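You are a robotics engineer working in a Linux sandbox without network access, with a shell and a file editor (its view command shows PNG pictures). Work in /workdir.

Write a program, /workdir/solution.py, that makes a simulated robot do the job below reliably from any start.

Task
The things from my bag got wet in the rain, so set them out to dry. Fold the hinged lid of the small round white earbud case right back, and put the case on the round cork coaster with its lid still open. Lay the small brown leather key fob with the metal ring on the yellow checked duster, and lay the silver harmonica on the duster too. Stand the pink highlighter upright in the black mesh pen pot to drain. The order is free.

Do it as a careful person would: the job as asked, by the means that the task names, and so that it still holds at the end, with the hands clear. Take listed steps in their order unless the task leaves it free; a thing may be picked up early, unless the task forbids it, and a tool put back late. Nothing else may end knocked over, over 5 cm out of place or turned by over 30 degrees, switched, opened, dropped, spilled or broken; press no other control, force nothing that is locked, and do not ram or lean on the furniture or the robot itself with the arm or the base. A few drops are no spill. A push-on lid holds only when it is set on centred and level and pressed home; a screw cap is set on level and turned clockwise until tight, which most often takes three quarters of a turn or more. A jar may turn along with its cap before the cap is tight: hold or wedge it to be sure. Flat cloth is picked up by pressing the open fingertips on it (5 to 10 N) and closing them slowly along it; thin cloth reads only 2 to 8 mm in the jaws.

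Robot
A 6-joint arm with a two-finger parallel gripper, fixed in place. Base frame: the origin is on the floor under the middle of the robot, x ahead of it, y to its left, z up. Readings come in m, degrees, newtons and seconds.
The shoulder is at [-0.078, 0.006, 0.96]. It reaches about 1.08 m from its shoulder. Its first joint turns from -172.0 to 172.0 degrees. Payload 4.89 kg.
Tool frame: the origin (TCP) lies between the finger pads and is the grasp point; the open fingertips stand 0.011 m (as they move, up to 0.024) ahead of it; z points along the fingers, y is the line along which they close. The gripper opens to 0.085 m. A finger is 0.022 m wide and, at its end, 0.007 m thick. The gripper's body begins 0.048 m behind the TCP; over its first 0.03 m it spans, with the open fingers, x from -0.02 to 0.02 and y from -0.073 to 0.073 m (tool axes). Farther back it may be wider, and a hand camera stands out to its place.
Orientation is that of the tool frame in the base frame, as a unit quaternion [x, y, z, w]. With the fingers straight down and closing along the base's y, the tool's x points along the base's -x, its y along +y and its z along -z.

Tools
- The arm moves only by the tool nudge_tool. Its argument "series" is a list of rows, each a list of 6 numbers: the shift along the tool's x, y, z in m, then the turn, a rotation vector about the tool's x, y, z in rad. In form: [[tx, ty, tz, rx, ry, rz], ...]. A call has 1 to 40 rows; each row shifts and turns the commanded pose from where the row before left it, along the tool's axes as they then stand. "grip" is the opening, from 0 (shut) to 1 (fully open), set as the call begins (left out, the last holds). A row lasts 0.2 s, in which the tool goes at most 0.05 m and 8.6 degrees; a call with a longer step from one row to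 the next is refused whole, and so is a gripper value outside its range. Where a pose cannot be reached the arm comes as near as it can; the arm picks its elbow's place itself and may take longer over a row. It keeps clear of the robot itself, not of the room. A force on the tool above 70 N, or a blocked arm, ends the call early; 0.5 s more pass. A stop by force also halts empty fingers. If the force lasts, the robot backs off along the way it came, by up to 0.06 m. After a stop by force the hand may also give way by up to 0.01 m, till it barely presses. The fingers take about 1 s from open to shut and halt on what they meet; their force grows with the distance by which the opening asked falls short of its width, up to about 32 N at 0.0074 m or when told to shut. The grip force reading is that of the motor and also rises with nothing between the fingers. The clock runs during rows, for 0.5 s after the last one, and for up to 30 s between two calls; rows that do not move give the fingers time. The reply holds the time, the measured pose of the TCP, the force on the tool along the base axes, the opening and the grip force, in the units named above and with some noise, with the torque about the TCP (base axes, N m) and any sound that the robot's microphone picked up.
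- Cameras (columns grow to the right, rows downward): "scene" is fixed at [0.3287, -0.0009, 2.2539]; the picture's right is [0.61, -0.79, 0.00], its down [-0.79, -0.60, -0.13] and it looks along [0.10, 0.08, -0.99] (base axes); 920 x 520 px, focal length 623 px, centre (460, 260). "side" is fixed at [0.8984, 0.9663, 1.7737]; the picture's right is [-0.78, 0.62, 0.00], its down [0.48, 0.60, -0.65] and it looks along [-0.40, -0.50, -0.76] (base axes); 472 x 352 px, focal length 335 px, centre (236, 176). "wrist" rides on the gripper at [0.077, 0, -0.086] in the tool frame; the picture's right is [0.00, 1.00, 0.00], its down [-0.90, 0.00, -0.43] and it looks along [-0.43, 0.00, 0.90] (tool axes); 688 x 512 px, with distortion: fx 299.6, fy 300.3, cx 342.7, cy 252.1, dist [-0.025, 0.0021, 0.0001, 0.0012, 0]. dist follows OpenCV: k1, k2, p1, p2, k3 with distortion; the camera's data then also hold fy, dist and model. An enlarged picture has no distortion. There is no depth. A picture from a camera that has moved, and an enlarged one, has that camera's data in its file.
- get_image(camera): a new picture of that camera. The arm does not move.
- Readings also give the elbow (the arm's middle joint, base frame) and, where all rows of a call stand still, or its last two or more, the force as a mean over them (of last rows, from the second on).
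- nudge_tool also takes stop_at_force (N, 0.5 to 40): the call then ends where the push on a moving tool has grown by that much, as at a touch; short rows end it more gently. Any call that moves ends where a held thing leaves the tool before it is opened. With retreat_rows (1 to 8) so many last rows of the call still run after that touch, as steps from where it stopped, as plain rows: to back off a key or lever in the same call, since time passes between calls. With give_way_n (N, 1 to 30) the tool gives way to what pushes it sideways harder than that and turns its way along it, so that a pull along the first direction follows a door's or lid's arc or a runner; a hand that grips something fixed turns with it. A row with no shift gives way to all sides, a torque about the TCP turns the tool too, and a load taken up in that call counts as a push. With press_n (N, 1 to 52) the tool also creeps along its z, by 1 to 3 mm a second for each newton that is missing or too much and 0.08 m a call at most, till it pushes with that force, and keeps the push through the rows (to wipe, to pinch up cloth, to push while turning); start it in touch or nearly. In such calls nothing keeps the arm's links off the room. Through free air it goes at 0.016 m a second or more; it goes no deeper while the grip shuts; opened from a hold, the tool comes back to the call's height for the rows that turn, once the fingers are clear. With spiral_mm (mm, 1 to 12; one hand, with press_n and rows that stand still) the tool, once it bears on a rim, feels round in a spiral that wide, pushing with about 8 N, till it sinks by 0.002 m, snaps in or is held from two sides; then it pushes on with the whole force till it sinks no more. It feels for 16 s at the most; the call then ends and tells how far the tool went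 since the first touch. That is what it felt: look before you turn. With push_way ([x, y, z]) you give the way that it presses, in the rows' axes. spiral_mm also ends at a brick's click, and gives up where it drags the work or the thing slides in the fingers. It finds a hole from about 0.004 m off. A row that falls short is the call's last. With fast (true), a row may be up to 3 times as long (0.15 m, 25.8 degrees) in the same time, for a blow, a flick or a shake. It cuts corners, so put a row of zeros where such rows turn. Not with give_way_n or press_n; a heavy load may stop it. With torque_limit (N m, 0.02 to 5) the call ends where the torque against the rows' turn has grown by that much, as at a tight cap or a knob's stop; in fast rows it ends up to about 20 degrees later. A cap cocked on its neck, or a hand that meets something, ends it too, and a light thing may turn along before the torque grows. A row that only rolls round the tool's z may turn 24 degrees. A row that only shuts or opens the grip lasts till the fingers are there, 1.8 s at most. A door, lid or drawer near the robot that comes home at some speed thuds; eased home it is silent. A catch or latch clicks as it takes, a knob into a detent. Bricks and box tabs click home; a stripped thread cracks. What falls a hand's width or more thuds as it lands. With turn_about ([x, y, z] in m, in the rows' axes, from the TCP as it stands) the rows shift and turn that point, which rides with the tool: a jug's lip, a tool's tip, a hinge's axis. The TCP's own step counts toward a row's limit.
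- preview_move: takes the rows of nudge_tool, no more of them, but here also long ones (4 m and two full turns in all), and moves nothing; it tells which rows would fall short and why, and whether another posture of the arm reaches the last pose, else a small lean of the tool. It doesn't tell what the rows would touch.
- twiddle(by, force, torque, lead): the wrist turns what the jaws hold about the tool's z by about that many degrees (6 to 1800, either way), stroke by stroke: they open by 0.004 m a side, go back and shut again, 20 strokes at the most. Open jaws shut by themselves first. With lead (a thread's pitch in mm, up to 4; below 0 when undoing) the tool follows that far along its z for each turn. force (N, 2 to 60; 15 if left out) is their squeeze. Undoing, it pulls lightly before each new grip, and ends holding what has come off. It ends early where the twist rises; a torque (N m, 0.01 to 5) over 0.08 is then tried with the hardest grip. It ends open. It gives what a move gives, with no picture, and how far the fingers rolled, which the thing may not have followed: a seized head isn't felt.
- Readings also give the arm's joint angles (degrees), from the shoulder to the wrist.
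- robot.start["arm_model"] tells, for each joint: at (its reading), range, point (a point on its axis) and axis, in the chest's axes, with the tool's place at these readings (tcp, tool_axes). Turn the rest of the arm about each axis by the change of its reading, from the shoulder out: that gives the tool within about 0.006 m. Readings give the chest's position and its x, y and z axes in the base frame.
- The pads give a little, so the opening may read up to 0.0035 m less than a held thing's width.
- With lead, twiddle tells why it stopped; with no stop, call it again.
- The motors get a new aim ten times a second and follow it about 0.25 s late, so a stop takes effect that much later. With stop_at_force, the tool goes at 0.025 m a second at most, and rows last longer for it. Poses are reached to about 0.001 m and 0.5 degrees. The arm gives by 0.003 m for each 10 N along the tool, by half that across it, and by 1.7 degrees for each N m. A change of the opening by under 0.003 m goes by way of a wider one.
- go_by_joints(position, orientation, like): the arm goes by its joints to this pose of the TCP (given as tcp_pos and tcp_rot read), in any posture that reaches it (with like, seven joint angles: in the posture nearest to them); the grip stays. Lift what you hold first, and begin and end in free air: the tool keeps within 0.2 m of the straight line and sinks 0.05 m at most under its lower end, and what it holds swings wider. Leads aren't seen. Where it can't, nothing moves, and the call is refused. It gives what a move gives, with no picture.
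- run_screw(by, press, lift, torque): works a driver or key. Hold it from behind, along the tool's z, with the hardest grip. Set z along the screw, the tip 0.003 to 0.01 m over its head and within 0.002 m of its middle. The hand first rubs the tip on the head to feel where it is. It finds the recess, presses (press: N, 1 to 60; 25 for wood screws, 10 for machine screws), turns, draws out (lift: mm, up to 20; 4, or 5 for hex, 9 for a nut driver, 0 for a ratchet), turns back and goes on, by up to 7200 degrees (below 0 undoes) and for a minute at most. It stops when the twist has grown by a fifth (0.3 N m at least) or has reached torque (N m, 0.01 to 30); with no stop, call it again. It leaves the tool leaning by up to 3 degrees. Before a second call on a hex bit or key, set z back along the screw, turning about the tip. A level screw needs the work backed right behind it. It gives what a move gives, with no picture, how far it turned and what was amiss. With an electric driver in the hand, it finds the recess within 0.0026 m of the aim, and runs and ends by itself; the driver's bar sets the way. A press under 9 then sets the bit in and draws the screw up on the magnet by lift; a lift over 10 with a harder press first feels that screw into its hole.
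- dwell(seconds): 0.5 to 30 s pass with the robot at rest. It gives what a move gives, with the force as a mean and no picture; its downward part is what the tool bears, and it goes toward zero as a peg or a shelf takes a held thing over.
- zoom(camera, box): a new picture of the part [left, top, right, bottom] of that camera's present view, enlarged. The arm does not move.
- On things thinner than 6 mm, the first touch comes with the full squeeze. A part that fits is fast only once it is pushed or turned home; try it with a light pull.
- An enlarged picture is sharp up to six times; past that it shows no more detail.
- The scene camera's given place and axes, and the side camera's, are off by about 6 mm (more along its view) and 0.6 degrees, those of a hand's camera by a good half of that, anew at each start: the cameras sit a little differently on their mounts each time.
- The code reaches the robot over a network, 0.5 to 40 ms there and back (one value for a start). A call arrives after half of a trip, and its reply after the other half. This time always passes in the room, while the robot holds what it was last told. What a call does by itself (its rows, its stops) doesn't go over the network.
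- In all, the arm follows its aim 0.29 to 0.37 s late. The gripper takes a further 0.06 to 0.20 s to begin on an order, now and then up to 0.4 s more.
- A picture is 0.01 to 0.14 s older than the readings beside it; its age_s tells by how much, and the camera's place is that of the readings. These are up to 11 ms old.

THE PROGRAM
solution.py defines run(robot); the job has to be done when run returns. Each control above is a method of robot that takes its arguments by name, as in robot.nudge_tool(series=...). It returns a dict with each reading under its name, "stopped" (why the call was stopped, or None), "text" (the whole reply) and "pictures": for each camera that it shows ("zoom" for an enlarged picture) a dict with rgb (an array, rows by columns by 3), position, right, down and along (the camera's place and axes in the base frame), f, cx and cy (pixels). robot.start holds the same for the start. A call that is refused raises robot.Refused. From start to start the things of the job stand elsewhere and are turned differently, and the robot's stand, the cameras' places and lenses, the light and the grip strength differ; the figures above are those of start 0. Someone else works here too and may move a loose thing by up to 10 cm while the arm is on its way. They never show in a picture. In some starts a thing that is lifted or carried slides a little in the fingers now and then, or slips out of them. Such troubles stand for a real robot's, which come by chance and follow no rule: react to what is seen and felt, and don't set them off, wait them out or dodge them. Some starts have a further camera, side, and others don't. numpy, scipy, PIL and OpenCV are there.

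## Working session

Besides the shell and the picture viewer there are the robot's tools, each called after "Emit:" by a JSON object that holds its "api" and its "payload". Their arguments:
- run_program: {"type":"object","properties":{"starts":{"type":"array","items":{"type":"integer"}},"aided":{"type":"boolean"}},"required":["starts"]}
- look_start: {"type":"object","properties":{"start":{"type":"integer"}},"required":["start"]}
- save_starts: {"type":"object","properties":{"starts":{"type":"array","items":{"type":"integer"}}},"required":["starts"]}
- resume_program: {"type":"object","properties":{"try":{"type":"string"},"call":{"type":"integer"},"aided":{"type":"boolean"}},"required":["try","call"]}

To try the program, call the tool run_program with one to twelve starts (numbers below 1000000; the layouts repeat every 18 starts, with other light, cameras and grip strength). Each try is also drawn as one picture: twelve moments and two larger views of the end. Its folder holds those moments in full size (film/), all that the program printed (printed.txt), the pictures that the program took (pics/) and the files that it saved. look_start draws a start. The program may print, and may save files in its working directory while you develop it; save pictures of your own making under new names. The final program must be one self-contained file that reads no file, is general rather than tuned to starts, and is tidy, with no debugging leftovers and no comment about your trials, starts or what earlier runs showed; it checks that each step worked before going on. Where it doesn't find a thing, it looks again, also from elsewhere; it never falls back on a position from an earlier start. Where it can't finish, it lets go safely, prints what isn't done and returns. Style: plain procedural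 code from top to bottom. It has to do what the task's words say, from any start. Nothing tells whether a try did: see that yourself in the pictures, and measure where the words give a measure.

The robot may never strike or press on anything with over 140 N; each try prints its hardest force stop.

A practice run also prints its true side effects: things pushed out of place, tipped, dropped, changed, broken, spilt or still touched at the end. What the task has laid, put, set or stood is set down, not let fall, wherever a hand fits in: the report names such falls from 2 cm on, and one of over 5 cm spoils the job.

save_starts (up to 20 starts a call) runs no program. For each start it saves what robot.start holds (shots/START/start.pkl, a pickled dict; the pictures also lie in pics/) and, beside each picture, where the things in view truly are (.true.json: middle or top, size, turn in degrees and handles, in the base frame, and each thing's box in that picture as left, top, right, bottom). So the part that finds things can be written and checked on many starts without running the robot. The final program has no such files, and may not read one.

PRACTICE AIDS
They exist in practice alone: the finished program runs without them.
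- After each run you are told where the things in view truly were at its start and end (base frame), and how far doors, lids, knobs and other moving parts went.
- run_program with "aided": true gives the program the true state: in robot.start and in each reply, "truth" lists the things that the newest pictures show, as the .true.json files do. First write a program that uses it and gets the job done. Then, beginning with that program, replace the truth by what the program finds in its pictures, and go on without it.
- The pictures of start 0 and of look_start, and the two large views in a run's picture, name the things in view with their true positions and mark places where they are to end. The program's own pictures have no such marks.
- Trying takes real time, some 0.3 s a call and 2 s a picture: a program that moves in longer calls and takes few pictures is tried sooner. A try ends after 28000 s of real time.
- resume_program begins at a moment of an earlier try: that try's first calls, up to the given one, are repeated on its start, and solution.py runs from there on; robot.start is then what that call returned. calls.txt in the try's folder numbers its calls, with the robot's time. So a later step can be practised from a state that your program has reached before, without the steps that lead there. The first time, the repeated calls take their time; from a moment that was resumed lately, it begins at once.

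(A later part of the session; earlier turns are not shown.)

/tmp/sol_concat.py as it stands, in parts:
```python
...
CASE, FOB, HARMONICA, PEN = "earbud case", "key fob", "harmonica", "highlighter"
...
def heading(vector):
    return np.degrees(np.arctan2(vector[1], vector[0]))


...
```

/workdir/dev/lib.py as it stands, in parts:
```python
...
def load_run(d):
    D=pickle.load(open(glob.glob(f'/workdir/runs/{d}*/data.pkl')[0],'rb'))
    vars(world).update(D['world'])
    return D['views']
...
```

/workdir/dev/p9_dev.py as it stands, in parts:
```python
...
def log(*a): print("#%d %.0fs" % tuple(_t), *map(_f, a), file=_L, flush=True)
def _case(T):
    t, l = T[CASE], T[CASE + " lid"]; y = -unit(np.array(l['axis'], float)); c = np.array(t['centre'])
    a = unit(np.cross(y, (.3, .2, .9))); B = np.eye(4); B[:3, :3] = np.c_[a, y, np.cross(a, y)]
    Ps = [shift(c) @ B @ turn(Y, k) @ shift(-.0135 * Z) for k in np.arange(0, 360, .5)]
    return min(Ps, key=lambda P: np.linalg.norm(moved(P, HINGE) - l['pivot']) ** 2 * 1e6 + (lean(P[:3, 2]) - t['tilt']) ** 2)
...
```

```bash
cd /workdir/dev && cat p7_jobs.py p8*.py p9_dev.py; cat lib.py mkx.py ed.py
```

```text
# ---------------------------------------------------------------- choosing grasps and set-downs

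HOVER = 0.07
GOALS = {HARMONICA: DUSTER, FOB: DUSTER, PEN: POT, CASE: COASTER}
WIDTHS = {HARMONICA: 0.027, FOB: 0.046, PEN: 0.017, CASE: 0.038}
SLACK = 0.016


def load_points(held):
    """Points of a held thing, close enough together for checking its clearance."""
    points = body_points(held.name, held.lid)
    points = points[::len(points) // 60 + 1]
    return np.vstack([points * (share, 1, 1) for share in (1, 0.7, 0.4, 0.1)])


def pinch(point, depth, width, yaw, pitch, roll=0):
    """The tool pose whose pads meet a thing at a point and end `depth` lower than it."""
    pose = turn(Z, yaw) @ POINTING_DOWN @ turn(X, roll) @ turn(Y, pitch)
    pad = moved(pose, np.array([(x, 0, fingertip(width) - back) for x in np.linspace(-0.011, 0.011, 23)
                                for back in np.linspace(0, 0.03, 31)]))
    level = pad[:, 2].min() + depth
    contact = pad[np.abs(pad[:, 2] - level) < 0.001].mean(0)
    return shift(point - np.r_[contact[:2], level]) @ pose


def grasps(name):
    """The ways to grip a thing where it lies: (cost, tool pose)."""
    thing = world.things[name]
    centre, length = thing.pose[:3, 3], thing.pose[:3, 0]
    yaw, width = heading(length), WIDTHS[name]
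    if name == HARMONICA:
        return [(40 * abs(along) + abs(pitch) / 40 + abs(roll) / 6,
                 pinch(centre + along * length, 0.0065, width, yaw + flip, pitch, roll))
                for along in (0, -0.012, 0.012, -0.024, 0.024) for flip in (0, 180)
                for pitch in (0, -15, 15, 30, 45) for roll in (0, -8, 8)]
    if name == FOB:
        return [(abs(skew) / 15 + abs(pitch) / 30 + abs(roll) / 2,
                 pinch(centre, 0.003, width, yaw + flip + skew, pitch, roll))
                for skew in (0, -12, 12, -24, 24, -34, 34) for flip in (90, 270)
                for pitch in (0, -12, 12, -24, 24, -33, 33, -40, 42, 50) for roll in (0, -3, 3)]
    if name == PEN:
        # Gripped near one end with the fingers slanting toward the other, it can be swung upright.
        return [(abs(slant - 45) / 20 + 0.4 * (end < 0) + 0.5 * (side < 0) + 30 * abs(along - 0.034),
                 pinch(centre + end * along * length, 0.0075, width, heading(-end * side * length), side * slant))
                for end in (1, -1) for along in (0.034, 0.045)
                for side, slant in ((1, 45), (1, 55), (1, 35), (1, 25), (-1, 30))]
    waist, top = moved(thing.pose, WAIST), thing.pose[:3, 2]
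    if lean(top) > 20:
        # The hand leans with a fallen case, so that it leans as far the other way once the case stands.
        return [(abs(bias) / 20, pinch(waist, 0.01, width, heading(-flip * top), flip * lean(top) / 2 + 8 + bias))
                for flip in (1, -1) for bias in (0, -8, 8, -16, 16, -24, 24)]
    return [(abs(pitch) / 30 + abs(roll) / 5, pinch(waist, 0.013, width, yaw + flip, pitch, roll))
            for flip in (0, 180) for pitch in (0, -12, 12, -24, 24, 36) for roll in (0, -5, 5, -10, 10, -15, 15)]


def pose_cost(room, pose, opening):
    """What speaks against a pose of the hand: little room or little reach; infinite if it is barred."""
    points = moved(pose, hand_points(opening))
    free = clearance(room, points)
    behind_pads = hand_points(opening)[:, 2] < -0.02
    if free < 0.002 or points[behind_pads, 2].min() < world.desk + 0.01:
        return np.inf
    joints = joints_for(pose)
    if joints is None or arm_clearance(room, joints) < 0.012:
        return np.inf
    if joints_for(shift(HOVER * Z) @ pose, 0.3, joints) is None:
        return np.inf
    return 0.02 / free + abs(joints[6]) / 400 + 8 / joints[3]


def ranked(room, options, opening):
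    """The possible ones among (cost, tool pose), the best first."""
    rated = [(cost + pose_cost(room, pose, opening), pose) for cost, pose in options]
    return sorted([entry for entry in rated if np.isfinite(entry[0])], key=lambda entry: entry[0])


def lid_swings(case, lid):
    """The ways to fold the lid back, gripping it by its sides: (cost, tool poses)."""
    side = moved(case @ turn(-Y, lid, HINGE), Z * HINGE[2])
    rim = moved(case, HINGE)[2]
    lowest = max(rim + 0.002, side[2] - 0.0055)
    grip_point = np.r_[side[:2], lowest + 0.0055]
    sweep_angle = LID_OPEN + 4 - lid
    swings = []
    for flip, bias in itertools.product((1, -1), (0, -8, 8, -16, 16, -24, 24)):
        first = pinch(grip_point, 0.0055, WIDTHS[CASE], heading(flip * case[:3, 0]),
                      12 + bias - flip * sweep_angle / 2)
        swings.append((abs(bias) / 30, [case @ turn(-Y, angle, HINGE) @ np.linalg.inv(case) @ first
                                        for angle in np.linspace(0, sweep_angle, 21)]))
    return swings


def best_swing(room, case, lid):
    """The cost and the number of the best way to fold the lid back."""
    costs = [cost + max(pose_cost(room, pose, WIDTHS[CASE] + SLACK) for pose in poses[::10])
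             for cost, poses in lid_swings(case, lid)]
    return min(costs), int(np.argmin(costs))


def set_downs(room, held):
    """The ways to set a held thing down at its goal: (cost, tool pose)."""
    goal = world.things[GOALS[held.name]].pose[:3, 3]
    options = []
    for yaw in range(0, 360, 15):
        frame = shift(goal) @ turn(Z, yaw)
        if held.name == PEN:
            lower_end = np.sign(held.pose[2, 0])
            across = (np.linalg.inv(held.pose) @ turn(Z, 90))[:3, 0]
            upright = turn(Y, 90 * lower_end) @ turn(X, -np.degrees(np.arctan2(across[2], across[1])))
            options.append((0, frame @ shift(0.066 * Z) @ upright))
        elif held.name == CASE:
            pose = frame @ shift(LOOKS[COASTER].top * Z)
            options.append((min(20, best_swing(room, pose, min(held.lid, 80))[0]), pose))
        else:
            others = [thing_points(name) for name in (FOB, HARMONICA) if name in world.things and name != held.name]
            for flip in (0, 180):
                pose = frame @ shift(0.04 * Y) @ turn(Z, flip) @ held.rest
                points = moved(pose, load_points(held))
                apart = min([cKDTree(other).query(points)[0].min() for other in others] + [0.05])
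                inside = cKDTree(thing_points(DUSTER)).query(points)[0].min()
                options.append((0.1 / (apart + 0.001) + 0.05 / min(inside + 0.001, 0.05), pose))
    return [(cost, pose @ np.linalg.inv(held.pose)) for cost, pose in options]


def as_held(name, tool):
    """A thing as it will sit in the hand: the pads centre it and turn it square to themselves."""
    thing = world.things[name]
    pose = np.linalg.inv(tool) @ thing.pose
    contact = moved(pose, WAIST * (name == CASE))
    if name != FOB:
        up = tool[2, :3]
        pose = turn(unit(np.cross(Y, up)), np.degrees(np.arcsin(up[1])), contact) @ pose
    lying = turn(Z, -heading(thing.pose[:3, 0])) @ placed_at(thing.pose, np.zeros(3))
    rest = shift(-Z * moved(lying, body_points(name, thing.lid))[:, 2].min()) @ lying
    return SimpleNamespace(name=name, lid=thing.lid, pose=shift(-contact[1] * Y) @ pose, rest=rest, origin=tool)


def choose_grasp(name):
    """The best grasp of a thing from which it can also be set down at its goal."""
    room = surroundings(name)
    goal_room = surroundings(name, GOALS[name])
    for cost, tool in ranked(room, grasps(name), WIDTHS[name] + SLACK)[:12]:
        if ranked(goal_room, set_downs(goal_room, as_held(name, tool)), WIDTHS[name] + SLACK):
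            log("grasp", name, cost, tool[:3, 3], "z", tool[:3, 2], "x", tool[:3, 0], "y", tool[:3, 1], joints_for(tool), clearance(room, moved(tool, hand_points(WIDTHS[name] + SLACK))))  #DEV
            return tool
    raise RuntimeError(f"there is no room to grip the {name}")


# ---------------------------------------------------------------- handling

def holding(name):
    return 0.65 * WIDTHS[name] < world.width < WIDTHS[name] + 0.007


def rise(robot, height=HOVER):
    return follow(robot, [shift(height * Z) @ world.aim], step=0.012, pause=1)


def pick_up(robot, name):
    opening = WIDTHS[name] + SLACK
    tool = choose_grasp(name)
    grasp = np.linalg.inv(world.things[name].pose) @ tool
    travel(robot, shift(HOVER * Z) @ tool, grip=opening / FULL_OPENING)
    if not still_there(robot, name):
        raise RuntimeError(f"the {name} is no longer where it was seen")
    tool = world.things[name].pose @ grasp
    if name in (FOB, PEN):
        # Thin things are gripped right down at the desk, so feel for it.
        swing = (fingertip(WIDTHS[name]) - fingertip(opening)) * -tool[2, 2]
        touched = lower_to(robot, shift(-(swing + 0.006) * Z) @ tool, 3)
        short = world.aim[2, 3] + swing - tool[2, 3]
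        log("touch", touched, short, world.tcp[2, 3] - world.aim[2, 3])  #DEV
        if short > 0.003:
            raise RuntimeError(f"the fingers met something beside the {name}")
        rise(robot, swing + 0.001 if touched else swing + 0.003)
    elif lower_to(robot, tool) and world.aim[2, 3] - tool[2, 3] > 0.003:
        raise RuntimeError(f"the fingers met something beside the {name}")
    log("preclose", still_there(robot, name))  #DEV
    set_opening(robot, WIDTHS[name] + 0.005, 1)
    set_opening(robot, 0, 3)
    log("width", world.width)  #DEV
    if not holding(name):
        raise RuntimeError(f"the fingers did not close on the {name}")
    world.held = as_held(name, world.tcp)
    del world.things[name]
    inhand(robot, "gripped")  #DEV
    if not rise(robot, 0.02) or not holding(name):
        raise RuntimeError(f"the {name} did not come up with the hand")
    inhand(robot, "lifted")  #DEV


def put_down(robot, tool):
    """Lower the held thing until it stands, with the tool about at this pose, and let it go."""
    name = world.held.name
    touched = lower_to(robot, shift(-0.012 * Z) @ tool, 3)
    short = world.aim[2, 3] - tool[2, 3]
    log("down", touched, short, world.width)  #DEV
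    if not holding(name):
        raise RuntimeError(f"the {name} slipped out")
    if not touched or short > 0.025:
        raise RuntimeError(f"the {name} did not come to rest where it should")
    inhand(robot, "down")  #DEV
    log("prerelease", still_there(robot, GOALS[name]))  #DEV
    let_go(robot)


def let_go(robot):
    """Open the fingers gently and draw the hand out upward."""
    held, world.held = world.held, None
    width = world.width
    if held:
        pose = world.tcp @ held.pose
        world.things[held.name] = SimpleNamespace(pose=pose, lid=held.lid)
        world.last_place[held.name] = np.r_[pose[:2, 3], world.desk + 0.002]
    set_opening(robot, width + 0.005)
    set_opening(robot, width + SLACK)
    rise(robot)


def carry_to_goal(robot):
    name = world.held.name
    goal = GOALS[name]
    room = surroundings(goal)
    options = ranked(room, set_downs(room, world.held), WIDTHS[name] + SLACK)
    if not options:
        raise RuntimeError(f"there is no room for the hand at the {goal}")
    tool = min(options, key=lambda entry: entry[0] + abs(joints_for(entry[1])[6] - world.joints[6]) / 200)[1]
    log("place", name, options[0][0], tool[:3, 3], "z", tool[:3, 2], "x", tool[:3, 0], joints_for(tool))  #DEV
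    before = world.things[goal].pose[:3, 3]
    travel(robot, shift((LOOKS[goal].top + 0.022) * Z) @ tool)
    inhand(robot, "arrived")  #DEV
    if not holding(name):
        raise RuntimeError(f"the {name} slipped out")
    if not still_there(robot, goal):
        raise RuntimeError(f"the {goal} is no longer where it was seen")
    tool = shift(world.things[goal].pose[:3, 3] - before) @ tool
    put_down(robot, tool)


def fold_lid_back(robot):
    """Grip the lid by its sides and swing it round its hinge to the stop."""
    case = world.things[CASE]
    cost, number = best_swing(surroundings(CASE, COASTER), case.pose, case.lid)
    if not np.isfinite(cost):
        raise RuntimeError("there is no room to fold the lid back")
    first = lid_swings(case.pose, case.lid)[number][1][0]
    log("swing", cost, number)  #DEV
    travel(robot, shift(0.045 * Z) @ first, grip=(WIDTHS[CASE] + SLACK) / FULL_OPENING)
    if not still_there(robot, CASE):
        raise RuntimeError("the earbud case is no longer where it was seen")
    case = world.things[CASE]
    poses = lid_swings(case.pose, case.lid)[number][1]
    if lower_to(robot, poses[0]):
        raise RuntimeError("the fingers met something beside the lid")
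    set_opening(robot, WIDTHS[CASE] + 0.004, 1)
    set_opening(robot, WIDTHS[CASE] - 0.005, 3)
    log("lid width", world.width)  #DEV
    if world.width < WIDTHS[CASE] - 0.004:
        raise RuntimeError("the fingers did not close on the lid")
    follow(robot, poses[1:], pause=1, stop_at_force=15)
    let_go(robot)


def recover(robot):
    """After a step has failed: set down what is held, free the fingers and draw back."""
    set_opening(robot, 0 if world.held else world.width + 0.004)
    if world.held and holding(world.held.name):
        rise(robot, 0.01)
        travel(robot, shift(0.025 * Z) @ world.held.origin)
        put_down(robot, world.held.origin)
        return
    if world.held:
        world.last_place[world.held.name] = np.r_[(world.tcp @ world.held.pose)[:2, 3], world.desk + 0.002]
        world.held = None
    rise(robot)


# ---------------------------------------------------------------- checking

def pen_stands_in_pot(robot):
    """Whether the highlighter passes through the pot's mouth, seen aslant from three sides."""
    pot = world.things[POT].pose[:3, 3]
    mouth = pot + Z * LOOKS[POT].top
    grid = level_grid(mouth, 140, 0.001)
    pink = np.all([likeness(PEN, sample(view, grid)[0], world.wood) > 0.3
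                   for view in scan(robot, POT, pot, slant=18).close], axis=0)
    off_centre = np.linalg.norm(grid - mouth, axis=2)
    log("pink", (pink & (off_centre < 0.04)).sum(), (pink & (off_centre > 0.055)).sum())  #DEV
    if (pink & (off_centre < 0.04)).sum() < 40 or pink.sum() > 1000:
        return False
    crossing = grid[pink & (off_centre < 0.04)].mean(0)
    world.things[PEN] = SimpleNamespace(pose=shift(crossing - 0.03 * Z) @ turn(Y, 90), lid=0)
    return True


def is_in_place(robot, name):
    """Look at a thing and at its goal, and tell whether it is there."""
    goal = GOALS[name]
    locate(robot, goal)
    middle = world.things[goal].pose[:3, 3]
    if name == PEN:
        if PEN in world.handled and pen_stands_in_pot(robot):
            return True
        locate(robot, PEN)
        return False
    locate(robot, name)
    pose = world.things[name].pose
    if name == CASE:
        return np.linalg.norm((pose[:3, 3] - middle)[:2]) < 0.028 and lean(pose[:3, 2]) < 10
    outline = cv2.convexHull(np.float32(thing_points(DUSTER)[:, :2]))
    return all(cv2.pointPolygonTest(outline, (float(x), float(y)), True) > 0.008 for x, y, _ in thing_points(name))


def set_out(robot, name):
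    """Work on one thing until it is seen to be right; tell whether it was right from the first."""
    for attempt in range(5):
        try:
            placed = is_in_place(robot, name)
            if placed and (name != CASE or world.things[CASE].lid > LID_OPEN - 5):
                world.undone.pop(name, None)
                return attempt == 0
            world.undone[name] = "its lid is not folded right back" if placed else f"it is not at the {GOALS[name]}"
            world.handled.add(name)
            world.measured.discard(name)
            if placed:
                fold_lid_back(robot)
            else:
                pick_up(robot, name)
                carry_to_goal(robot)
        except (RuntimeError, robot.Refused) as trouble:
            print(f"{name}: {trouble}")
            log("TROUBLE", name, trouble)  #DEV
            world.undone[name] = str(trouble)
            world.measured -= {name, GOALS[name]}
            recover(robot)
        except LookupError as trouble:
            world.undone[name] = str(trouble)
            break
    return False


# ---------------------------------------------------------------- the job

def begin(robot):
    start = robot.start
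    take_readings(start)
    world.aim, world.steady = world.tcp, 15
    world.arm, world.chest = start["arm_model"], np.array(start["chest position"])
    world.base = world.chest + world.arm["point"][0]
    world.camera, world.camera_tcp = as_view(start["pictures"]["wrist"]), world.tcp
    world.mount = np.zeros(6)
    world.desk = 0.75  # A usual desk, until it is measured.
    world.heights = np.zeros((CELLS, CELLS), np.float32)
    world.solid = np.zeros((CELLS, CELLS), bool)
    world.overview, world.things, world.last_place = [], {}, {}
    world.held, world.handled, world.measured = None, set(), set()
    world.undone = {name: "not begun" for name in GOALS}


def run(robot):
    begin(robot)
    survey(robot)
    for name in (CASE, FOB, PEN, POT, COASTER):
        locate(robot, name)
    for _ in range(2):
        if all([set_out(robot, name) for name in GOALS]):
            break
        world.measured.clear()
    for name, reason in world.undone.items():
        print(f"Not done: {name}: {reason}")


import pickle, time, os
_L = open("log.txt", "w"); _T = {}; _K = []; _S = []; _t = [0, 0]; _first = {}
def _f(a):
    if isinstance(a, np.ndarray): return str(np.round(a.astype(float), 4 if abs(a).max() < 3 else 1).tolist()).replace(" ", "")
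    if isinstance(a, (float, np.floating)): return "%.4g" % a
    return str(a)
def log(*a): print("#%d %.0fs" % tuple(_t), *map(_f, a), file=_L, flush=True)
def _case(T):
    t, l = T[CASE], T[CASE + " lid"]; y = -unit(np.array(l['axis'], float)); c = np.array(t['centre'])
    a = unit(np.cross(y, (.3, .2, .9))); B = np.eye(4); B[:3, :3] = np.c_[a, y, np.cross(a, y)]
    Ps = [shift(c) @ B @ turn(Y, k) @ shift(-.0135 * Z) for k in np.arange(0, 360, .5)]
    return min(Ps, key=lambda P: np.linalg.norm(moved(P, HINGE) - l['pivot']) ** 2 * 1e6 + (lean(P[:3, 2]) - t['tilt']) ** 2)
def _true(n):
    t = _T[n]; P = shift(t['centre']) @ turn(Z, t['yaw'])
    if n == CASE and t['tilt'] > 1: return _case(_T)
    return P @ {CASE: shift([0, 0, -.0135]) @ turn(Z, -90), FOB: shift([0, .013, 0]), COASTER: shift([0, 0, -.003]), POT: shift([0, 0, -.049])}.get(n, np.eye(4))
def error(n, fit):
    if n not in _T: return ""
    P = _true(n)
    return "ERR " + _f(np.round((fit.pose - P)[:3, 3] * 1000, 1)) + " %.1f tilt %s" % (wrapped(heading(fit.pose[:3, 0]) - heading(P[:3, 0])) * (n not in (POT, COASTER)), _T[n]['tilt']) + (" lid %s" % _T.get(CASE + " lid", {}).get("now") if n == CASE else "")
def keep(view):
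    d = dict(vars(view)); d['rgb'] = cv2.imencode('.jpg', view.rgb, [1, 97, cv2.IMWRITE_JPEG_SAMPLING_FACTOR, cv2.IMWRITE_JPEG_SAMPLING_FACTOR_444])[1]; d['clear'] = cv2.imencode('.png', view.clear)[1]
    d.update(call=_t[0], tcp=world.tcp, width=world.width, truth=dict(_T), held=world.held and dict(vars(world.held)), things={k: dict(vars(v)) for k, v in world.things.items()}); _K.append(d)
def sketch(n, views, f, size=240):
    v = views[0]; uv = pixels(v, visible_edges(n, f.pose, f.lid, v.eye)[0])
    c = (uv.min(0) + uv.max(0)) / 2; k = size / (1.3 * np.ptp(uv, axis=0).max())
    im = v.rgb.copy(); im[..., 2][v.clear == 0] |= 96
    im = cv2.warpAffine(im, np.array([[k, 0, size / 2 - k * c[0]], [0, k, size / 2 - k * c[1]]]), (size, size))
    for p in (uv - c) * k + size / 2: cv2.circle(im, tuple(np.int32(p * 8)), 5, (0, 255, 0), -1, cv2.LINE_AA, 3)
    cv2.putText(im, "#%d %.2f" % (_t[0], f.score), (3, 14), 0, .5, (0, 255, 255), 1); _S.append(im)
def inhand(robot, tag):
    h = world.held; world.held = None
    v = hand_view(robot, np.vstack(moved(world.tcp @ h.pose, load_points(h)) + corners(.012, .012, .012)[:, None])); world.held = h; _K[-1]['held'] = dict(vars(h)); _K[-1]['tag'] = tag
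    f = SimpleNamespace(pose=world.tcp @ h.pose, lid=h.lid, score=0)
    log("inhand", tag, world.width, error(h.name, f))
    if tag == "arrived": sketch(h.name, [v], f)
class _Proxy:
    def __init__(s, r): s.r = r; s.start = r.start; s.Refused = r.Refused; s.note(r.start)
    def note(s, r):
        _t[1] = r.get("t", _t[1])
        for t in r.get("truth") or []:
            n = t["name"]
            if n in _T and n != "aa battery" and "lid" not in n and np.linalg.norm(np.subtract(t["centre"], _T[n]["centre"])) > .006 and not (getattr(world, "held", None) and world.held.name == n) and (n in getattr(world, "things", {}) or n not in getattr(world, "handled", ())):
                log("MOVED", n, _T[n]["centre"], _T[n].get("yaw"), t["centre"], t.get("yaw"), t.get("tilt"), "last seen", _T[n]["call"], "tcp", world.tcp[:3, 3])
            _T[n] = dict(t, call=_t[0])
        for l in r["text"].split("\n"):
            if "sound" in l or "hear" in l or "thud" in l: log("SOUND", l)
        return r
    def __getattr__(s, k):
        def call(**kw):
            _t[0] += 1
            if _t[0] > 2500: raise SystemError("too many calls")
            return s.note(getattr(s.r, k)(**kw))
        return call
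_run = run
def run(robot):
    try: _run(_Proxy(robot))
    finally:
        log("cpu", time.process_time(), "undone", world.undone, {n: (_T[n]["centre"], _T[n]["tilt"]) for n in GOALS if n in _T})
        pickle.dump(dict(views=_K, world={k: v for k, v in vars(world).items() if k not in ("overview",)}), open("data.pkl", "wb"))
        _S.extend([np.zeros((240, 240, 3), np.uint8)] * (-len(_S) % 8))
        if _S: cv2.imwrite("fits.jpg", np.vstack([np.hstack(_S[i:i + 8]) for i in range(0, len(_S), 8)])[..., ::-1])
        h = obstacles(); c = cv2.applyColorMap(np.uint8(np.sqrt(np.clip(h / .25, 0, 1)) * 255), cv2.COLORMAP_TURBO); c[~world.solid & (h == 0)] = 128
        cv2.imwrite("map.png", cv2.resize(c[310:620, 290:600][::-1], None, fx=2, fy=2, interpolation=cv2.INTER_NEAREST))
import glob,pickle,sys,time
src=''.join(open(f).read() for f in sorted(glob.glob('/workdir/dev/p[0-8]_*.py')))
exec(compile(src,'sol','exec'))
open('/tmp/sol_concat.py','w').write(src)
np.set_printoptions(precision=4,suppress=True,linewidth=170)
def log(*a): print(*a)
def error(*a): return ''
def sketch(*a): pass
from common import save,grid as tile
def load_run(d):
    D=pickle.load(open(glob.glob(f'/workdir/runs/{d}*/data.pkl')[0],'rb'))
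    vars(world).update(D['world'])
    return D['views']
def V(d):
    v=SimpleNamespace(**d); v.rgb=cv2.imdecode(d['rgb'],1); v.clear=cv2.imdecode(d['clear'],0); return v
def true_pose(n,T):
    t=T[n]; P=shift(t['centre'])@turn(Z,t['yaw'])
    return P@{CASE: shift([0,0,-.0135])@turn(Z,-90),FOB:shift([0,.013,0]),COASTER:shift([0,0,-.003]),POT:shift([0,0,-.049])}.get(n,np.eye(4))
def unmount(v,m):
    v.axes=v.axes@cv2.Rodrigues(-m[3:])[0]; v.eye=v.eye-v.axes@m[:3]
def crop(v,pts,size=300,k0=1.25,over=None):
    uv=pixels(v,pts); c=(uv.min(0)+uv.max(0))/2; k=size/(k0*np.ptp(uv,axis=0).max())
    im=cv2.warpAffine(v.rgb,np.array([[k,0,size/2-k*c[0]],[0,k,size/2-k*c[1]]]),(size,size),flags=cv2.INTER_CUBIC)
    if over is not None:
        for p in (pixels(v,over)-c)*k+size/2: cv2.circle(im,tuple(np.int32(p*8)),5,(0,255,0),-1,cv2.LINE_AA,3)
    return im
def scan_at(D,call):
    ds=[d for d in D if call-12<d['call']<=call][-6:]
    return SimpleNamespace(wide=[V(d) for d in ds[0::2]],close=[V(d) for d in ds[1::2]],truth=ds[-1]['truth'])
def fits_in(run):
    import re
    out=[];last=0
    for l in open(glob.glob(f'/workdir/runs/{run}*/log.txt')[0]):
        if l[0]!='#': continue
        m=re.match(r'#(\d+) \S+ fit (\D+) (\[\S+\]).*score (\S+) colour (\S+)(?: ERR \[(\S+)\] (\S+))?',l); c=int(l.split()[0][1:])
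        if m: out.append(SimpleNamespace(call=c,name=m[2],pos=np.array(eval(m[3])),score=float(m[4]),ok=bool(m[6]) and np.linalg.norm(eval(m[6]))<8,scan=c-last>=10,line=l))
        last=c
    return out
def overview(D):
    vs=[V(d) for d in D[:22]]
    for v in vs: remount(v,world.mount)
    return vs
def mapim(h=None):
    h = obstacles() if h is None else h; c = cv2.applyColorMap(np.uint8(np.sqrt(np.clip(h / .25, 0, 1)) * 255), cv2.COLORMAP_TURBO); c[~world.solid & (h == 0)] = 128
    return cv2.resize(c[340:590, 340:580][::-1,:,::-1], None, fx=1.6, fy=1.6, interpolation=cv2.INTER_NEAREST)
import sys,glob,pickle,base64,zlib,numpy as np
run,exp=sys.argv[1:3]
w=pickle.load(open(glob.glob(f'/workdir/runs/{run}*/data.pkl')[0],'rb'))['world']
w={k:w[k] for k in 'mount desk wood arm chest base camera camera_tcp heights solid things last_place'.split()}
w['camera'].rgb=None; w['heights']=np.float32(np.round(w['heights']*1000)/1000)
src=''.join(open(f).read() for f in sorted(glob.glob('/workdir/dev/p[0-9]_*.py')))
src+='''
import base64,zlib
def begin(robot):
    vars(world).update(pickle.loads(zlib.decompress(base64.b64decode(%r))))
    take_readings(robot.dwell(seconds=.5)); world.aim, world.steady = world.tcp, 3
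    world.overview=[]; world.held, world.handled, world.measured = None, set(), set(); world.undone={}
'''%base64.b64encode(zlib.compress(pickle.dumps(w)))+open(exp).read()+'\n_run=exp\n'
open('/workdir/solution.py','w').write(src); compile(src,'s','exec'); print(len(src))
def sub(f,a,b,n=1):
    s=open('/workdir/dev/'+f).read()
    assert s.count(a)>=1,(f,a)
    assert n!=1 or s.count(a)==1,(f,a,s.count(a))
    open('/workdir/dev/'+f,'w').write(s.replace(a,b))
def setdef(f,name,text):
    import re
    s=open('/workdir/dev/'+f).read()
    m=re.search(r'^def %s\(.*?(?=\n\n\n|\Z)'%name,s,re.S|re.M); assert m,(f,name)
    t=text.strip('\n')
    s=s[:m.start()]+t+s[m.end():] if t else s[:m.start()]+s[m.end()+3:]
    if not s.endswith('\n'): s+='\n'
    open('/workdir/dev/'+f,'w').write(s)cat: 'p8*.py': No such file or directory
```

```bash
cd /workdir/dev && cat x4.py; echo ------; cat x3.py; ls ../runs; cat ../runs/012_start40/log.txt | cut -c1-200 | head -80
```

```text
def exp(robot):
    begin(robot); room=surroundings(CASE,COASTER) ; home=shift([.351,.460,.756])@turn(Z,-90); rng=np.random.default_rng(2)
    def tr(tag):
        r=robot.dwell(seconds=.5)
        robot.get_image(camera="wrist"); t=_T[CASE]; P=_true(CASE); log(tag,'t',t['tilt'],'l',_T[CASE+' lid']['now'],'w',world.width,r['finger_force'],'f',r['wrist_force'][2])
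        world.things[CASE]=SimpleNamespace(pose=P,lid=_T[CASE+' lid']['now']); return world.things[CASE]
    def go(T): follow(robot,[shift(.05*Z)@T,T],step=.025,pause=1,grip=.056/.085)
    c=tr('now'); c.pose[2,3]=.756; poses=lid_swings(c.pose,c.lid)[0][1]
    go(poses[0]); set_opening(robot,.042,1); set_opening(robot,.033,3); follow(robot,[shift(.003*Z-.02*k/20*Y)@p for k,p in enumerate(poses)],pause=1); set_opening(robot,.056,5)
    c=tr('now')
    for k in range(30):
        var=k%3
        if lean(c.pose[:3,2])>20:
            rise(robot,.05)
            o=[g for g in ranked(room,grasps(CASE),.054) if g[1][:3,1]@c.pose[:3,1]<0]
            go(o[0][1]); set_opening(robot,.044,1)
        set_opening(robot,0,3); hd=as_held(CASE,world.tcp)
        e=rng.uniform(-3,3,2)*(.6,1)
        T=home@turn(X,e[0])@turn(Y,e[1])@np.linalg.inv(hd.pose); follow(robot,[shift(.015*Z)@world.aim,shift(.015*Z)@T,shift(.004*Z)@T]); t=lower_to(robot,shift(-.008*Z)@T,3); tr('V%d %.0f %.0f'%(var,*e))
        w=world.width; T=world.aim
        if var<2:
            set_opening(robot,w-.0005,3); follow(robot,[shift(-.004*Z)@world.aim],step=.001,stop_at_force=10); tr('P')
            if var==1: follow(robot,[shift(.0012*Z)@world.aim],step=.0005)
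        else:
            follow(robot,[shift(-.006*Z)@world.aim],step=.001,stop_at_force=12); tr('P'); follow(robot,[shift(.0035*Z)@world.aim],step=.001)
        tr('R'); set_opening(robot,w+.005,4); set_opening(robot,.054,4); c=tr('F'); follow(robot,[T])
------
def exp(robot):
    begin(robot); room=surroundings(CASE,COASTER) ; home=shift([.351,.470,.756])@turn(Z,-90)
    def tr(tag):
        robot.get_image(camera="wrist"); t=_T[CASE]; P=_true(CASE); log(tag,t['centre'],t['tilt'],'up',np.round(P[2,:3],2),'lid',_T[CASE+' lid']['now'],world.width)
        world.things[CASE]=SimpleNamespace(pose=P,lid=_T[CASE+' lid']['now']); return world.things[CASE]
    def go(T): follow(robot,[shift(.05*Z)@T,T],step=.025,pause=1,grip=.056/.085)
    def free(): set_opening(robot,world.width+.005,4); follow(robot,[world.aim]*3+[shift(.05*Z)@world.aim],grip=.056/.085,step=.015)
    for tilt,h in ((0,.5),(0,1.5),(0,3),(-3,0),(-3,1.5),(-6,0),(-10,0),(2,0),(2,1.5),(4,0),(-6,1.5),(-15,0),(-1.5,1),(-3,3),(0,-.5),(-3,-.5)):
        c=tr('now')
        for _ in range(3):
          if lean(c.pose[:3,2])>20:
            o=[g for g in ranked(room,grasps(CASE),.054) if g[1][:3,1]@c.pose[:3,1]<0]
            go(o[0][1]); set_opening(robot,.044,1); set_opening(robot,0,3); hd=as_held(CASE,world.tcp); rise(robot,.02)
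            T=home@np.linalg.inv(hd.pose); follow(robot,[shift(.02*Z)@T,shift(.004*Z)@T]); t=lower_to(robot,shift(-.008*Z)@T,3); tr('  B held %s %.1f'%(t,1000*(world.tcp-T)[2,3])); free(); c=tr('  B free')
        if lean(c.pose[:3,2])>20: return
        c.pose[2,3]=.756
        side=moved(c.pose@turn(-Y,c.lid,HINGE),Z*HINGE[2]); first=pinch(side,.0055,.038,heading(c.pose[:3,0]),40-(105-c.lid))
        at=lambda a: c.pose @ turn(-Y, a-c.lid, HINGE) @ np.linalg.inv(c.pose) @ first
        go(first); set_opening(robot,.042,1); set_opening(robot,.033,3)
        T=shift(h/1000*Z)@c.pose@turn(-Y,tilt,(-.009*np.sign(tilt),0,0))@np.linalg.inv(c.pose)@at(105)
        follow(robot,[shift(.003*Z)@at(a) for a in np.linspace(c.lid,115,int((115-c.lid)/4)+2)]+[shift(.002*Z)@T,T],pause=2)
        tr('A held %s %s'%(tilt,h)); free(); tr('A free')
002_start16
003_start16
004_start18
004_start19
004_start20
004_start21
004_start22
004_start23
004_start24
004_start25
004_start26
005_start26
006_start34
007_start36
007_start37
007_start38
007_start39
007_start40
007_start41
008_start40
009_start40
010_start40
011_start40
012_start40
#3 468s now t 0 l 29.5 w 0.0849 0 f 0
#7 479s MOVED earbud case [0.35, 0.474, 0.77] 0 [0.35, 0.454, 0.776] 1 3 last seen 6 tcp [0.35,0.4727,0.8126]
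#8 481s MOVED earbud case [0.35, 0.454, 0.776] 1 [0.347, 0.476, 0.772] 1 49 last seen 7 tcp [0.349,0.4985,0.8131]
#10 482s now t 49 l 105 w 0.0556 0 f 0
#15 490s MOVED earbud case [0.345, 0.476, 0.772] 1 [0.35, 0.461, 0.774] -2 1 last seen 14 tcp [0.3428,0.4895,0.7902]
#16 492s short stopped in row 3: the force on the tool changed by as much as was asked; the commanded pose now lies on the row's line, as far along as the tool got True 0.008699 0.1924 [0.1, 0.0, -0.3
#18 493s V0 -1 -1 t 1 l 104.8 w 0.0364 25.2 f 0
#22 497s P t 1 l 104.9 w 0.036 0.1 f -0.5
#24 498s R t 1 l 105 w 0.036 0.1 f 0
#28 502s F t 0 l 105 w 0.0539 0.1 f -0.1
#32 507s short stopped in row 3: the force on the tool changed by as much as was asked; the commanded pose now lies on the row's line, as far along as the tool got True 0.009054 0.2671 [0.2, 0.0, 0.7]
#34 508s V1 1 -2 t 3 l 105 w 0.0349 25.7 f -0.8
#35 510s MOVED earbud case [0.35, 0.463, 0.77] -5 [0.35, 0.479, 0.772] -4 49 last seen 34 tcp [0.3519,0.4576,0.7932]
#38 513s P t 49 l 105 w 0.0349 0 f 1.1
#41 515s R t 49 l 105 w 0.0349 0.2 f 0.1
#45 520s F t 49 l 105 w 0.054 0.1 f 0.6
#51 530s MOVED earbud case [0.35, 0.479, 0.772] -4 [0.35, 0.469, 0.771] -9 11 last seen 50 tcp [0.3489,0.4926,0.7898]
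#52 531s short stopped in row 4: the force on the tool changed by as much as was asked; the commanded pose now lies on the row's line, as far along as the tool got True 0.01148 0.4212 [-0.1, -0.2, -0.
#54 532s V2 0 1 t 0 l 105 w 0.0348 25.7 f -0.1
#57 535s P t 0 l 105 w 0.0348 25.7 f 7.2
#60 538s R t 0 l 105 w 0.0348 26.6 f 0.4
#64 542s F t 1 l 105 w 0.0541 0 f 0.8
#67 546s MOVED earbud case [0.349, 0.47, 0.77] -11 [0.351, 0.461, 0.775] 0 4 last seen 66 tcp [0.3518,0.4537,0.7958]
#68 548s short stopped in row 4: the force on the tool changed by as much as was asked; the commanded pose now lies on the row's line, as far along as the tool got True 0.008793 0.4594 [0.4, -0.2, 1.4
#70 549s V0 -1 -3 t 4 l 105 w 0.0348 25.8 f 0.2
#71 550s MOVED earbud case [0.351, 0.461, 0.77] 0 [0.347, 0.481, 0.772] 3 49 last seen 70 tcp [0.3585,0.4472,0.7966]
#74 553s P t 49 l 105 w 0.0345 0.1 f 0.6
#76 554s R t 49 l 105 w 0.0345 0 f 0.7
#80 558s F t 49 l 105 w 0.0544 0.1 f -0.7
#86 569s MOVED earbud case [0.347, 0.481, 0.772] 3 [0.351, 0.46, 0.772] 0 1 last seen 85 tcp [0.3448,0.4941,0.7891]
#87 570s short stopped in row 3: the force on the tool changed by as much as was asked; the commanded pose now lies on the row's line, as far along as the tool got True 0.008539 0.2615 [0.1, -0.4, 0.4
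#89 572s V1 -1 1 t 1 l 105 w 0.0366 25.2 f 0
#90 573s MOVED earbud case [0.351, 0.46, 0.77] 0 [0.353, 0.476, 0.772] -2 49 last seen 89 tcp [0.3522,0.4553,0.7912]
#93 576s P t 49 l 105 w 0.0363 0.2 f 0.4
#96 578s R t 49 l 105 w 0.0363 0 f -0.1
#100 583s F t 49 l 105 w 0.0546 0.1 f -0.3
#106 593s MOVED earbud case [0.352, 0.476, 0.772] -3 [0.351, 0.46, 0.774] 0 2 last seen 105 tcp [0.3541,0.4889,0.7911]
#107 594s short stopped in row 3: the force on the tool changed by as much as was asked; the commanded pose now lies on the row's line, as far along as the tool got True 0.009238 0.2702 [-0.5, -0.1, 1
#109 595s V2 0 -2 t 2 l 104.9 w 0.0371 25.1 f 0.7
#112 598s P t 1 l 105 w 0.0371 25.9 f 10.5
#115 600s R t 0 l 105 w 0.0371 26 f 4.5
#119 606s F t 0 l 105 w 0.0548 0 f -0.5
#123 610s short stopped in row 3: the force on the tool changed by as much as was asked; the commanded pose now lies on the row's line, as far along as the tool got True 0.008923 0.1792 [-0.8, 0.7, 0.
#125 611s V0 -0 1 t 1 l 105 w 0.0364 24.1 f 0.4
#129 615s P t 0 l 105 w 0.0358 0 f 0.4
#131 616s R t 0 l 105 w 0.0358 0 f 0.4
#135 621s F t 0 l 105 w 0.0541 0.1 f 0.5
#139 626s short stopped in row 3: the force on the tool changed by as much as was asked; the commanded pose now lies on the row's line, as far along as the tool got True 0.008629 0.1446 [0.6, 0.4, 1.9
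#141 627s V1 -0 1 t 0 l 105 w 0.0347 25.9 f 0.2
#145 630s P t 0 l 105 w 0.0347 1.7 f 1.3
#148 633s R t 0 l 105 w 0.0347 1.6 f -0.3
#149 634s MOVED earbud case [0.352, 0.459, 0.771] 5 [0.354, 0.47, 0.772] 17 49 last seen 148 tcp [0.3493,0.4521,0.7913]
#152 637s F t 49 l 105 w 0.0547 0.1 f 0.2
#158 648s MOVED earbud case [0.353, 0.47, 0.772] 17 [0.352, 0.461, 0.773] 2 2 last seen 157 tcp [0.3502,0.4841,0.7891]
#159 650s short stopped in row 3: the force on the tool changed by as much as was asked; the commanded pose now lies on the row's line, as far along as the tool got True 0.008576 0.2067 [0.3, 0.8, 0.9
#161 650s V2 2 1 t 2 l 105 w 0.0366 26.3 f 0.4
#162 653s short stopped in row 7: the force on the tool changed by as much as was asked; the commanded pose now lies on the row's line, as far along as the tool got True 0.005498 0.1183 [0.0, 1.0, 1.8
#164 654s P t 1 l 105 w 0.0365 25.8 f 0.9
#167 656s R t 1 l 105 w 0.0365 26.4 f 0.5
#168 658s MOVED earbud case [0.351, 0.46, 0.773] 3 [0.358, 0.469, 0.771] 15 53 last seen 167 tcp [0.3497,0.4567,0.7947]
#171 661s F t 53 l 105 w 0.0542 0.1 f -0.2
#177 671s MOVED earbud case [0.358, 0.469, 0.771] 15 [0.35, 0.459, 0.773] 0 2 last seen 176 tcp [0.3598,0.4841,0.791]
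#178 672s short stopped in row 3: the force on the tool changed by as much as was asked; the commanded pose now lies on the row's line, as far along as the tool got True 0.008456 0.08036 [0.6, 0.5, 0.
#180 673s V0 -0 -2 t 2 l 105 w 0.0369 26.2 f 0
#184 678s P t 0 l 105 w 0.036 0.1 f -0.2
#186 679s R t 0 l 105 w 0.036 0 f -0.4
#190 683s F t 0 l 105 w 0.0549 0 f 0.6
#194 688s short stopped in row 4: the force on the tool changed by as much as was asked; the commanded pose now lies on the row's line, as far along as the tool got True 0.00882 0.1559 [0.2, -0.3, 1.6
#196 689s V1 -1 0 t 1 l 105 w 0.0369 25.4 f 0.3
#197 691s MOVED earbud case [0.351, 0.461, 0.77] 0 [0.359, 0.473, 0.772] 5 50 last seen 196 tcp [0.3507,0.4568,0.7948]
#200 694s P t 49 l 104.8 w 0.0365 0 f -0.1
#203 696s R t 49 l 104.8 w 0.0365 0 f -0.4
#207 700s F t 49 l 104.8 w 0.0546 0.1 f -0.9
#213 711s MOVED earbud case [0.357, 0.473, 0.772] 5 [0.35, 0.459, 0.773] 0 2 last seen 212 tcp [0.3576,0.4871,0.7923]
#214 712s short stopped in row 3: the force on the tool changed by as much as was asked; the commanded pose now lies on the row's line, as far along as the tool got True 0.008671 0.2925 [-0.2, -0.7, 1
#216 713s V2 1 2 t 2 l 104.7 w 0.0368 25.9 f -0.6
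#217 715s short stopped in row 7: the force on the tool changed by as much as was asked; the commanded pose now lies on the row's line, as far along as the tool got True 0.005868 0.2421 [0.0, -0.3, 1.
#219 716s P t 1 l 104.8 w 0.0368 25.4 f 1.5
#222 719s R t 1 l 104.8 w 0.0368 25.9 f -0.5
#223 720s MOVED earbud case [0.35, 0.461, 0.773] 0 [0.352, 0.469, 0.772] 8 49 last seen 222 tcp [0.3485,0.454,0.7966]
```

View /workdir/start0/pics/000_scene.png

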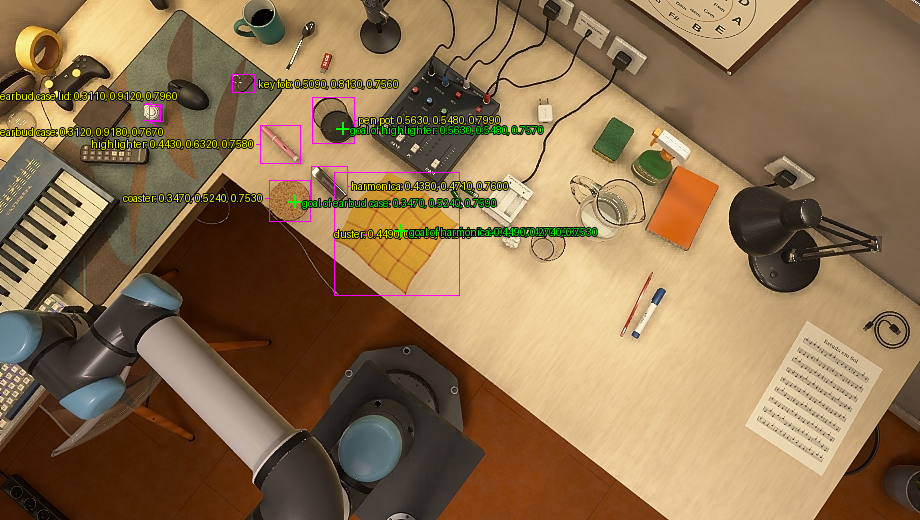

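```bash
cd /workdir/dev && cat stats.py; python3 stats.py 007; cat x2.py; cat > t1.py <<'E'
from lib import *
exec(open('p9_dev.py').read().split('def error')[0].split('def log(*a): print("#%d %.0fs" % tuple(_t), *map(_f, a), file=_L, flush=True)')[1])
for run in ('010_start40',):
    D=load_run(run)
    for d in D:
        if d.get('tag')=='drop':
            T=d['truth']; P=_case(T); print(d['call'],T[CASE]['centre'],T[CASE]['tilt'],T[CASE+' lid']['now'],'az',heading(P[2,:3]))
E
python3 t1.py
```

```text
import re,glob,sys,numpy as np,collections
R=collections.defaultdict(list)
for pat in sys.argv[1:]:
  for f in glob.glob(f'/workdir/runs/{pat}*/log.txt'):
    last=0
    for l in open(f):
        m=re.match(r'#(\d+) \S+ fit (\D+) \[.*score (\S+) colour (\S+) ERR \[(\S+)\] (\S+)',l)
        c=int(l.split()[0][1:]) if l[0]=='#' else last
        if m:
            e=np.array(eval(m[5])); ok=np.linalg.norm(e)<8
            R[m[2],'scan' if c-last>=10 else 'near',ok].append((float(m[3]),float(m[4]),f.split('start')[1].split('/')[0]+'#'+m[1],e))
        last=c
for k in sorted(R):
    v=sorted(R[k],key=lambda r:r[0]); s=[r[0] for r in v]; c=[r[1] for r in v]
    print(k,len(v),'score %.2f %.2f %.2f'%(min(s),np.median(s),max(s)),'col %.2f %.2f %.2f'%(min(c),np.median(c),max(c)),[(round(r[0],2),round(r[1],2),r[2]) for r in (v[:2] if k[2] else v[-3:])], np.abs([r[3] for r in v]).max(0) if k[2] else '')
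('coaster', 'near', np.True_) 10 score 0.71 0.74 0.77 col 0.38 0.57 0.79 [(0.71, 0.79, '36#313'), (0.71, 0.6, '41#544')] [1.  0.9 0.9]
('coaster', 'scan', np.True_) 14 score 0.57 0.70 0.71 col 0.43 0.68 0.89 [(0.57, 0.65, '40#681'), (0.57, 0.65, '40#936')] [1.2 3.5 0.9]
('earbud case', 'near', np.False_) 3 score 0.21 0.21 0.22 col 0.00 0.00 0.01 [(0.21, 0.01, '38#1456'), (0.21, 0.0, '38#1468'), (0.22, 0.0, '38#983')] 
('earbud case', 'near', np.True_) 14 score 0.71 0.77 0.84 col 0.01 0.14 0.43 [(0.71, 0.22, '36#335'), (0.72, 0.21, '39#349')] [1.8 1.9 2.6]
('earbud case', 'scan', np.False_) 113 score 0.17 0.32 0.44 col 0.00 0.41 0.88 [(0.44, 0.87, '40#1020'), (0.44, 0.87, '36#611'), (0.44, 0.86, '40#765')] 
('earbud case', 'scan', np.True_) 32 score 0.33 0.50 0.81 col 0.06 0.27 0.72 [(0.33, 0.3, '40#948'), (0.33, 0.3, '40#356')] [4.4 5.7 2.6]
('harmonica', 'near', np.True_) 8 score 0.70 0.76 0.80 col 0.61 0.66 0.82 [(0.7, 0.82, '36#201'), (0.7, 0.7, '36#203')] [2.1 2.8 0.7]
('harmonica', 'scan', np.False_) 13 score 0.30 0.58 0.61 col 0.31 0.72 0.90 [(0.6, 0.73, '41#268'), (0.6, 0.71, '41#245'), (0.61, 0.73, '41#222')] 
('harmonica', 'scan', np.True_) 12 score 0.62 0.72 0.76 col 0.64 0.70 0.82 [(0.62, 0.67, '39#186'), (0.68, 0.74, '36#656')] [1.8 1.3 0.8]
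('highlighter', 'near', np.False_) 1 score 0.08 0.08 0.08 col 0.01 0.01 0.01 [(0.08, 0.01, '39#259')] 
('highlighter', 'near', np.True_) 11 score 0.67 0.71 0.74 col 0.44 0.57 0.70 [(0.67, 0.67, '40#269'), (0.7, 0.55, '39#315')] [1.  1.4 1.3]
('highlighter', 'scan', np.False_) 17 score 0.06 0.20 0.24 col 0.01 0.01 0.06 [(0.23, 0.02, '41#530'), (0.24, 0.01, '41#382'), (0.24, 0.01, '41#502')] 
('highlighter', 'scan', np.True_) 7 score 0.68 0.70 0.71 col 0.55 0.68 0.74 [(0.68, 0.74, '36#129'), (0.68, 0.71, '40#130')] [1.  1.4 1.3]
('key fob', 'near', np.False_) 1 score 0.18 0.18 0.18 col 0.25 0.25 0.25 [(0.18, 0.25, '38#249')] 
('key fob', 'near', np.True_) 11 score 0.61 0.65 0.68 col 0.49 0.72 0.80 [(0.61, 0.71, '36#237'), (0.64, 0.8, '40#238')] [1.8 2.  3.1]
('key fob', 'scan', np.False_) 8 score 0.19 0.29 0.35 col 0.17 0.33 0.69 [(0.34, 0.68, '38#117'), (0.35, 0.69, '38#323'), (0.35, 0.68, '38#287')] 
('key fob', 'scan', np.True_) 16 score 0.64 0.67 0.70 col 0.56 0.60 0.76 [(0.64, 0.76, '36#117'), (0.65, 0.7, '37#117')] [1.5 1.7 3.1]
('pen pot', 'near', np.True_) 9 score 0.30 0.62 0.74 col 0.15 0.46 0.57 [(0.3, 0.33, '41#354'), (0.41, 0.46, '39#330')] [4.3 5.8 0.8]
('pen pot', 'scan', np.False_) 5 score 0.61 0.62 0.63 col 0.28 0.30 0.32 [(0.62, 0.29, '40#142'), (0.62, 0.32, '36#141'), (0.63, 0.28, '39#141')] 
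('pen pot', 'scan', np.True_) 12 score 0.67 0.70 0.72 col 0.42 0.56 0.77 [(0.67, 0.42, '39#763'), (0.68, 0.52, '39#276')] [2.3 1.6 0.9]
def exp(robot):
    begin(robot); rng=np.random.default_rng(1); spot=np.array([.5,.56,.75]); world.heights[footprint(spot+ring(.09,0),0)]=0
    def tr(tag):
        robot.get_image(camera="wrist"); t=_T[CASE]; P=_true(CASE); log(tag,t['centre'],t['tilt'],'up',np.round(P[2,:3],2),'lid',_T[CASE+' lid']['now'],world.width)
        world.things[CASE]=SimpleNamespace(pose=P,lid=_T[CASE+' lid']['now']); return world.things[CASE]
    def to(h):
        c=tr('held'); del world.things[CASE]
        opts=[shift(spot+h*Z)@turn(Z,a)@np.linalg.inv(c.pose)@world.tcp for a in range(0,360,15)]
        room=surroundings(COASTER)
        T=min(opts,key=lambda T:pose_cost(room,T,.054)+best_swing(room,T@np.linalg.inv(world.tcp)@c.pose,30)[0]+gap(T,world.tcp)[1]/100)
        follow(robot,[shift(.02*Z)@T,shift(.004*Z)@T],pause=1); return T
    def grip():
        c=tr('lies'); o=ranked(surroundings(CASE,COASTER),grasps(CASE),.054); T=o[0][1]
        travel(robot,shift(.06*Z)@T,grip=.06/.085); lower_to(robot,T); set_opening(robot,.044,1); set_opening(robot,0,3); rise(robot,.02)
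    for k in range(10):
        T=to((.02,.03,.04,.05,.025)[k%5]-.004)
        if k>=3: follow(robot,[world.aim@turn(unit(rng.normal(size=3)*(1,1,0)),6 if k<6 else 20)],pause=1)
        way=unit(rng.normal(size=3)*(1,1,0))*.04*(k%2)
        follow(robot,[shift(-way)@world.aim]); follow(robot,[shift(2*way)@world.aim],step=.03,pause=3,grip=1); rise(robot,.08)
        robot.dwell(seconds=3); c=tr('DROPPED %d'%k)
        scan(robot,CASE,np.r_[_T[CASE]['centre'][:2],.752]); _K[-1]['tag']='drop'
        c=tr('lies')
        if c.lid<20 or lean(c.pose[:3,2])>20:
            grip(); T=to(0); lower_to(robot,shift(-.004*Z)@T,3); set_opening(robot,.043); set_opening(robot,.054); rise(robot,.05)
            c=tr('stands')
            if c.lid<20:
                scan(robot,CASE,np.r_[_T[CASE]['centre'][:2],.752]); _K[-1]['tag']='drop'
                n=best_swing(surroundings(CASE,COASTER),c.pose,c.lid)[1]; poses=lid_swings(c.pose,c.lid)[n][1]
                travel(robot,shift(.045*Z)@poses[0],grip=.054/.085); lower_to(robot,poses[0]); set_opening(robot,.042,1); set_opening(robot,.033,3)
                follow(robot,poses[1:7],pause=1); tr('lid held'); set_opening(robot,.043); set_opening(robot,.054); rise(robot,.05)
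        grip()
20 [0.508, 0.541, 0.765] 70 15.1 az -157.552437514884
48 [0.498, 0.56, 0.764] 0 11.8 az 0.0
84 [0.487, 0.568, 0.766] 78 34.1 az -22.879360474973634
125 [0.482, 0.538, 0.765] 70 17.8 az 112.6171425991575
153 [0.501, 0.56, 0.764] 0 15.2 az 180.0
190 [0.53, 0.565, 0.764] 0 37.1 az 0.0
218 [0.516, 0.615, 0.764] 0 37.0 az 0.0
246 [0.5, 0.579, 0.766] 78 33.3 az 22.736252239990524
288 [0.495, 0.556, 0.764] 0 30.9 az 0.0
316 [0.533, 0.561, 0.765] 70 25.3 az 22.50260282105676
358 [0.477, 0.573, 0.765] 70 -0.0 az -112.2122089307049
386 [0.481, 0.529, 0.765] 70 -0.0 az 112.25390116756503
423 [0.517, 0.514, 0.765] 70 -0.0 az 157.41201011882916
451 [0.501, 0.56, 0.764] 0 -0.0 az 0.0
```

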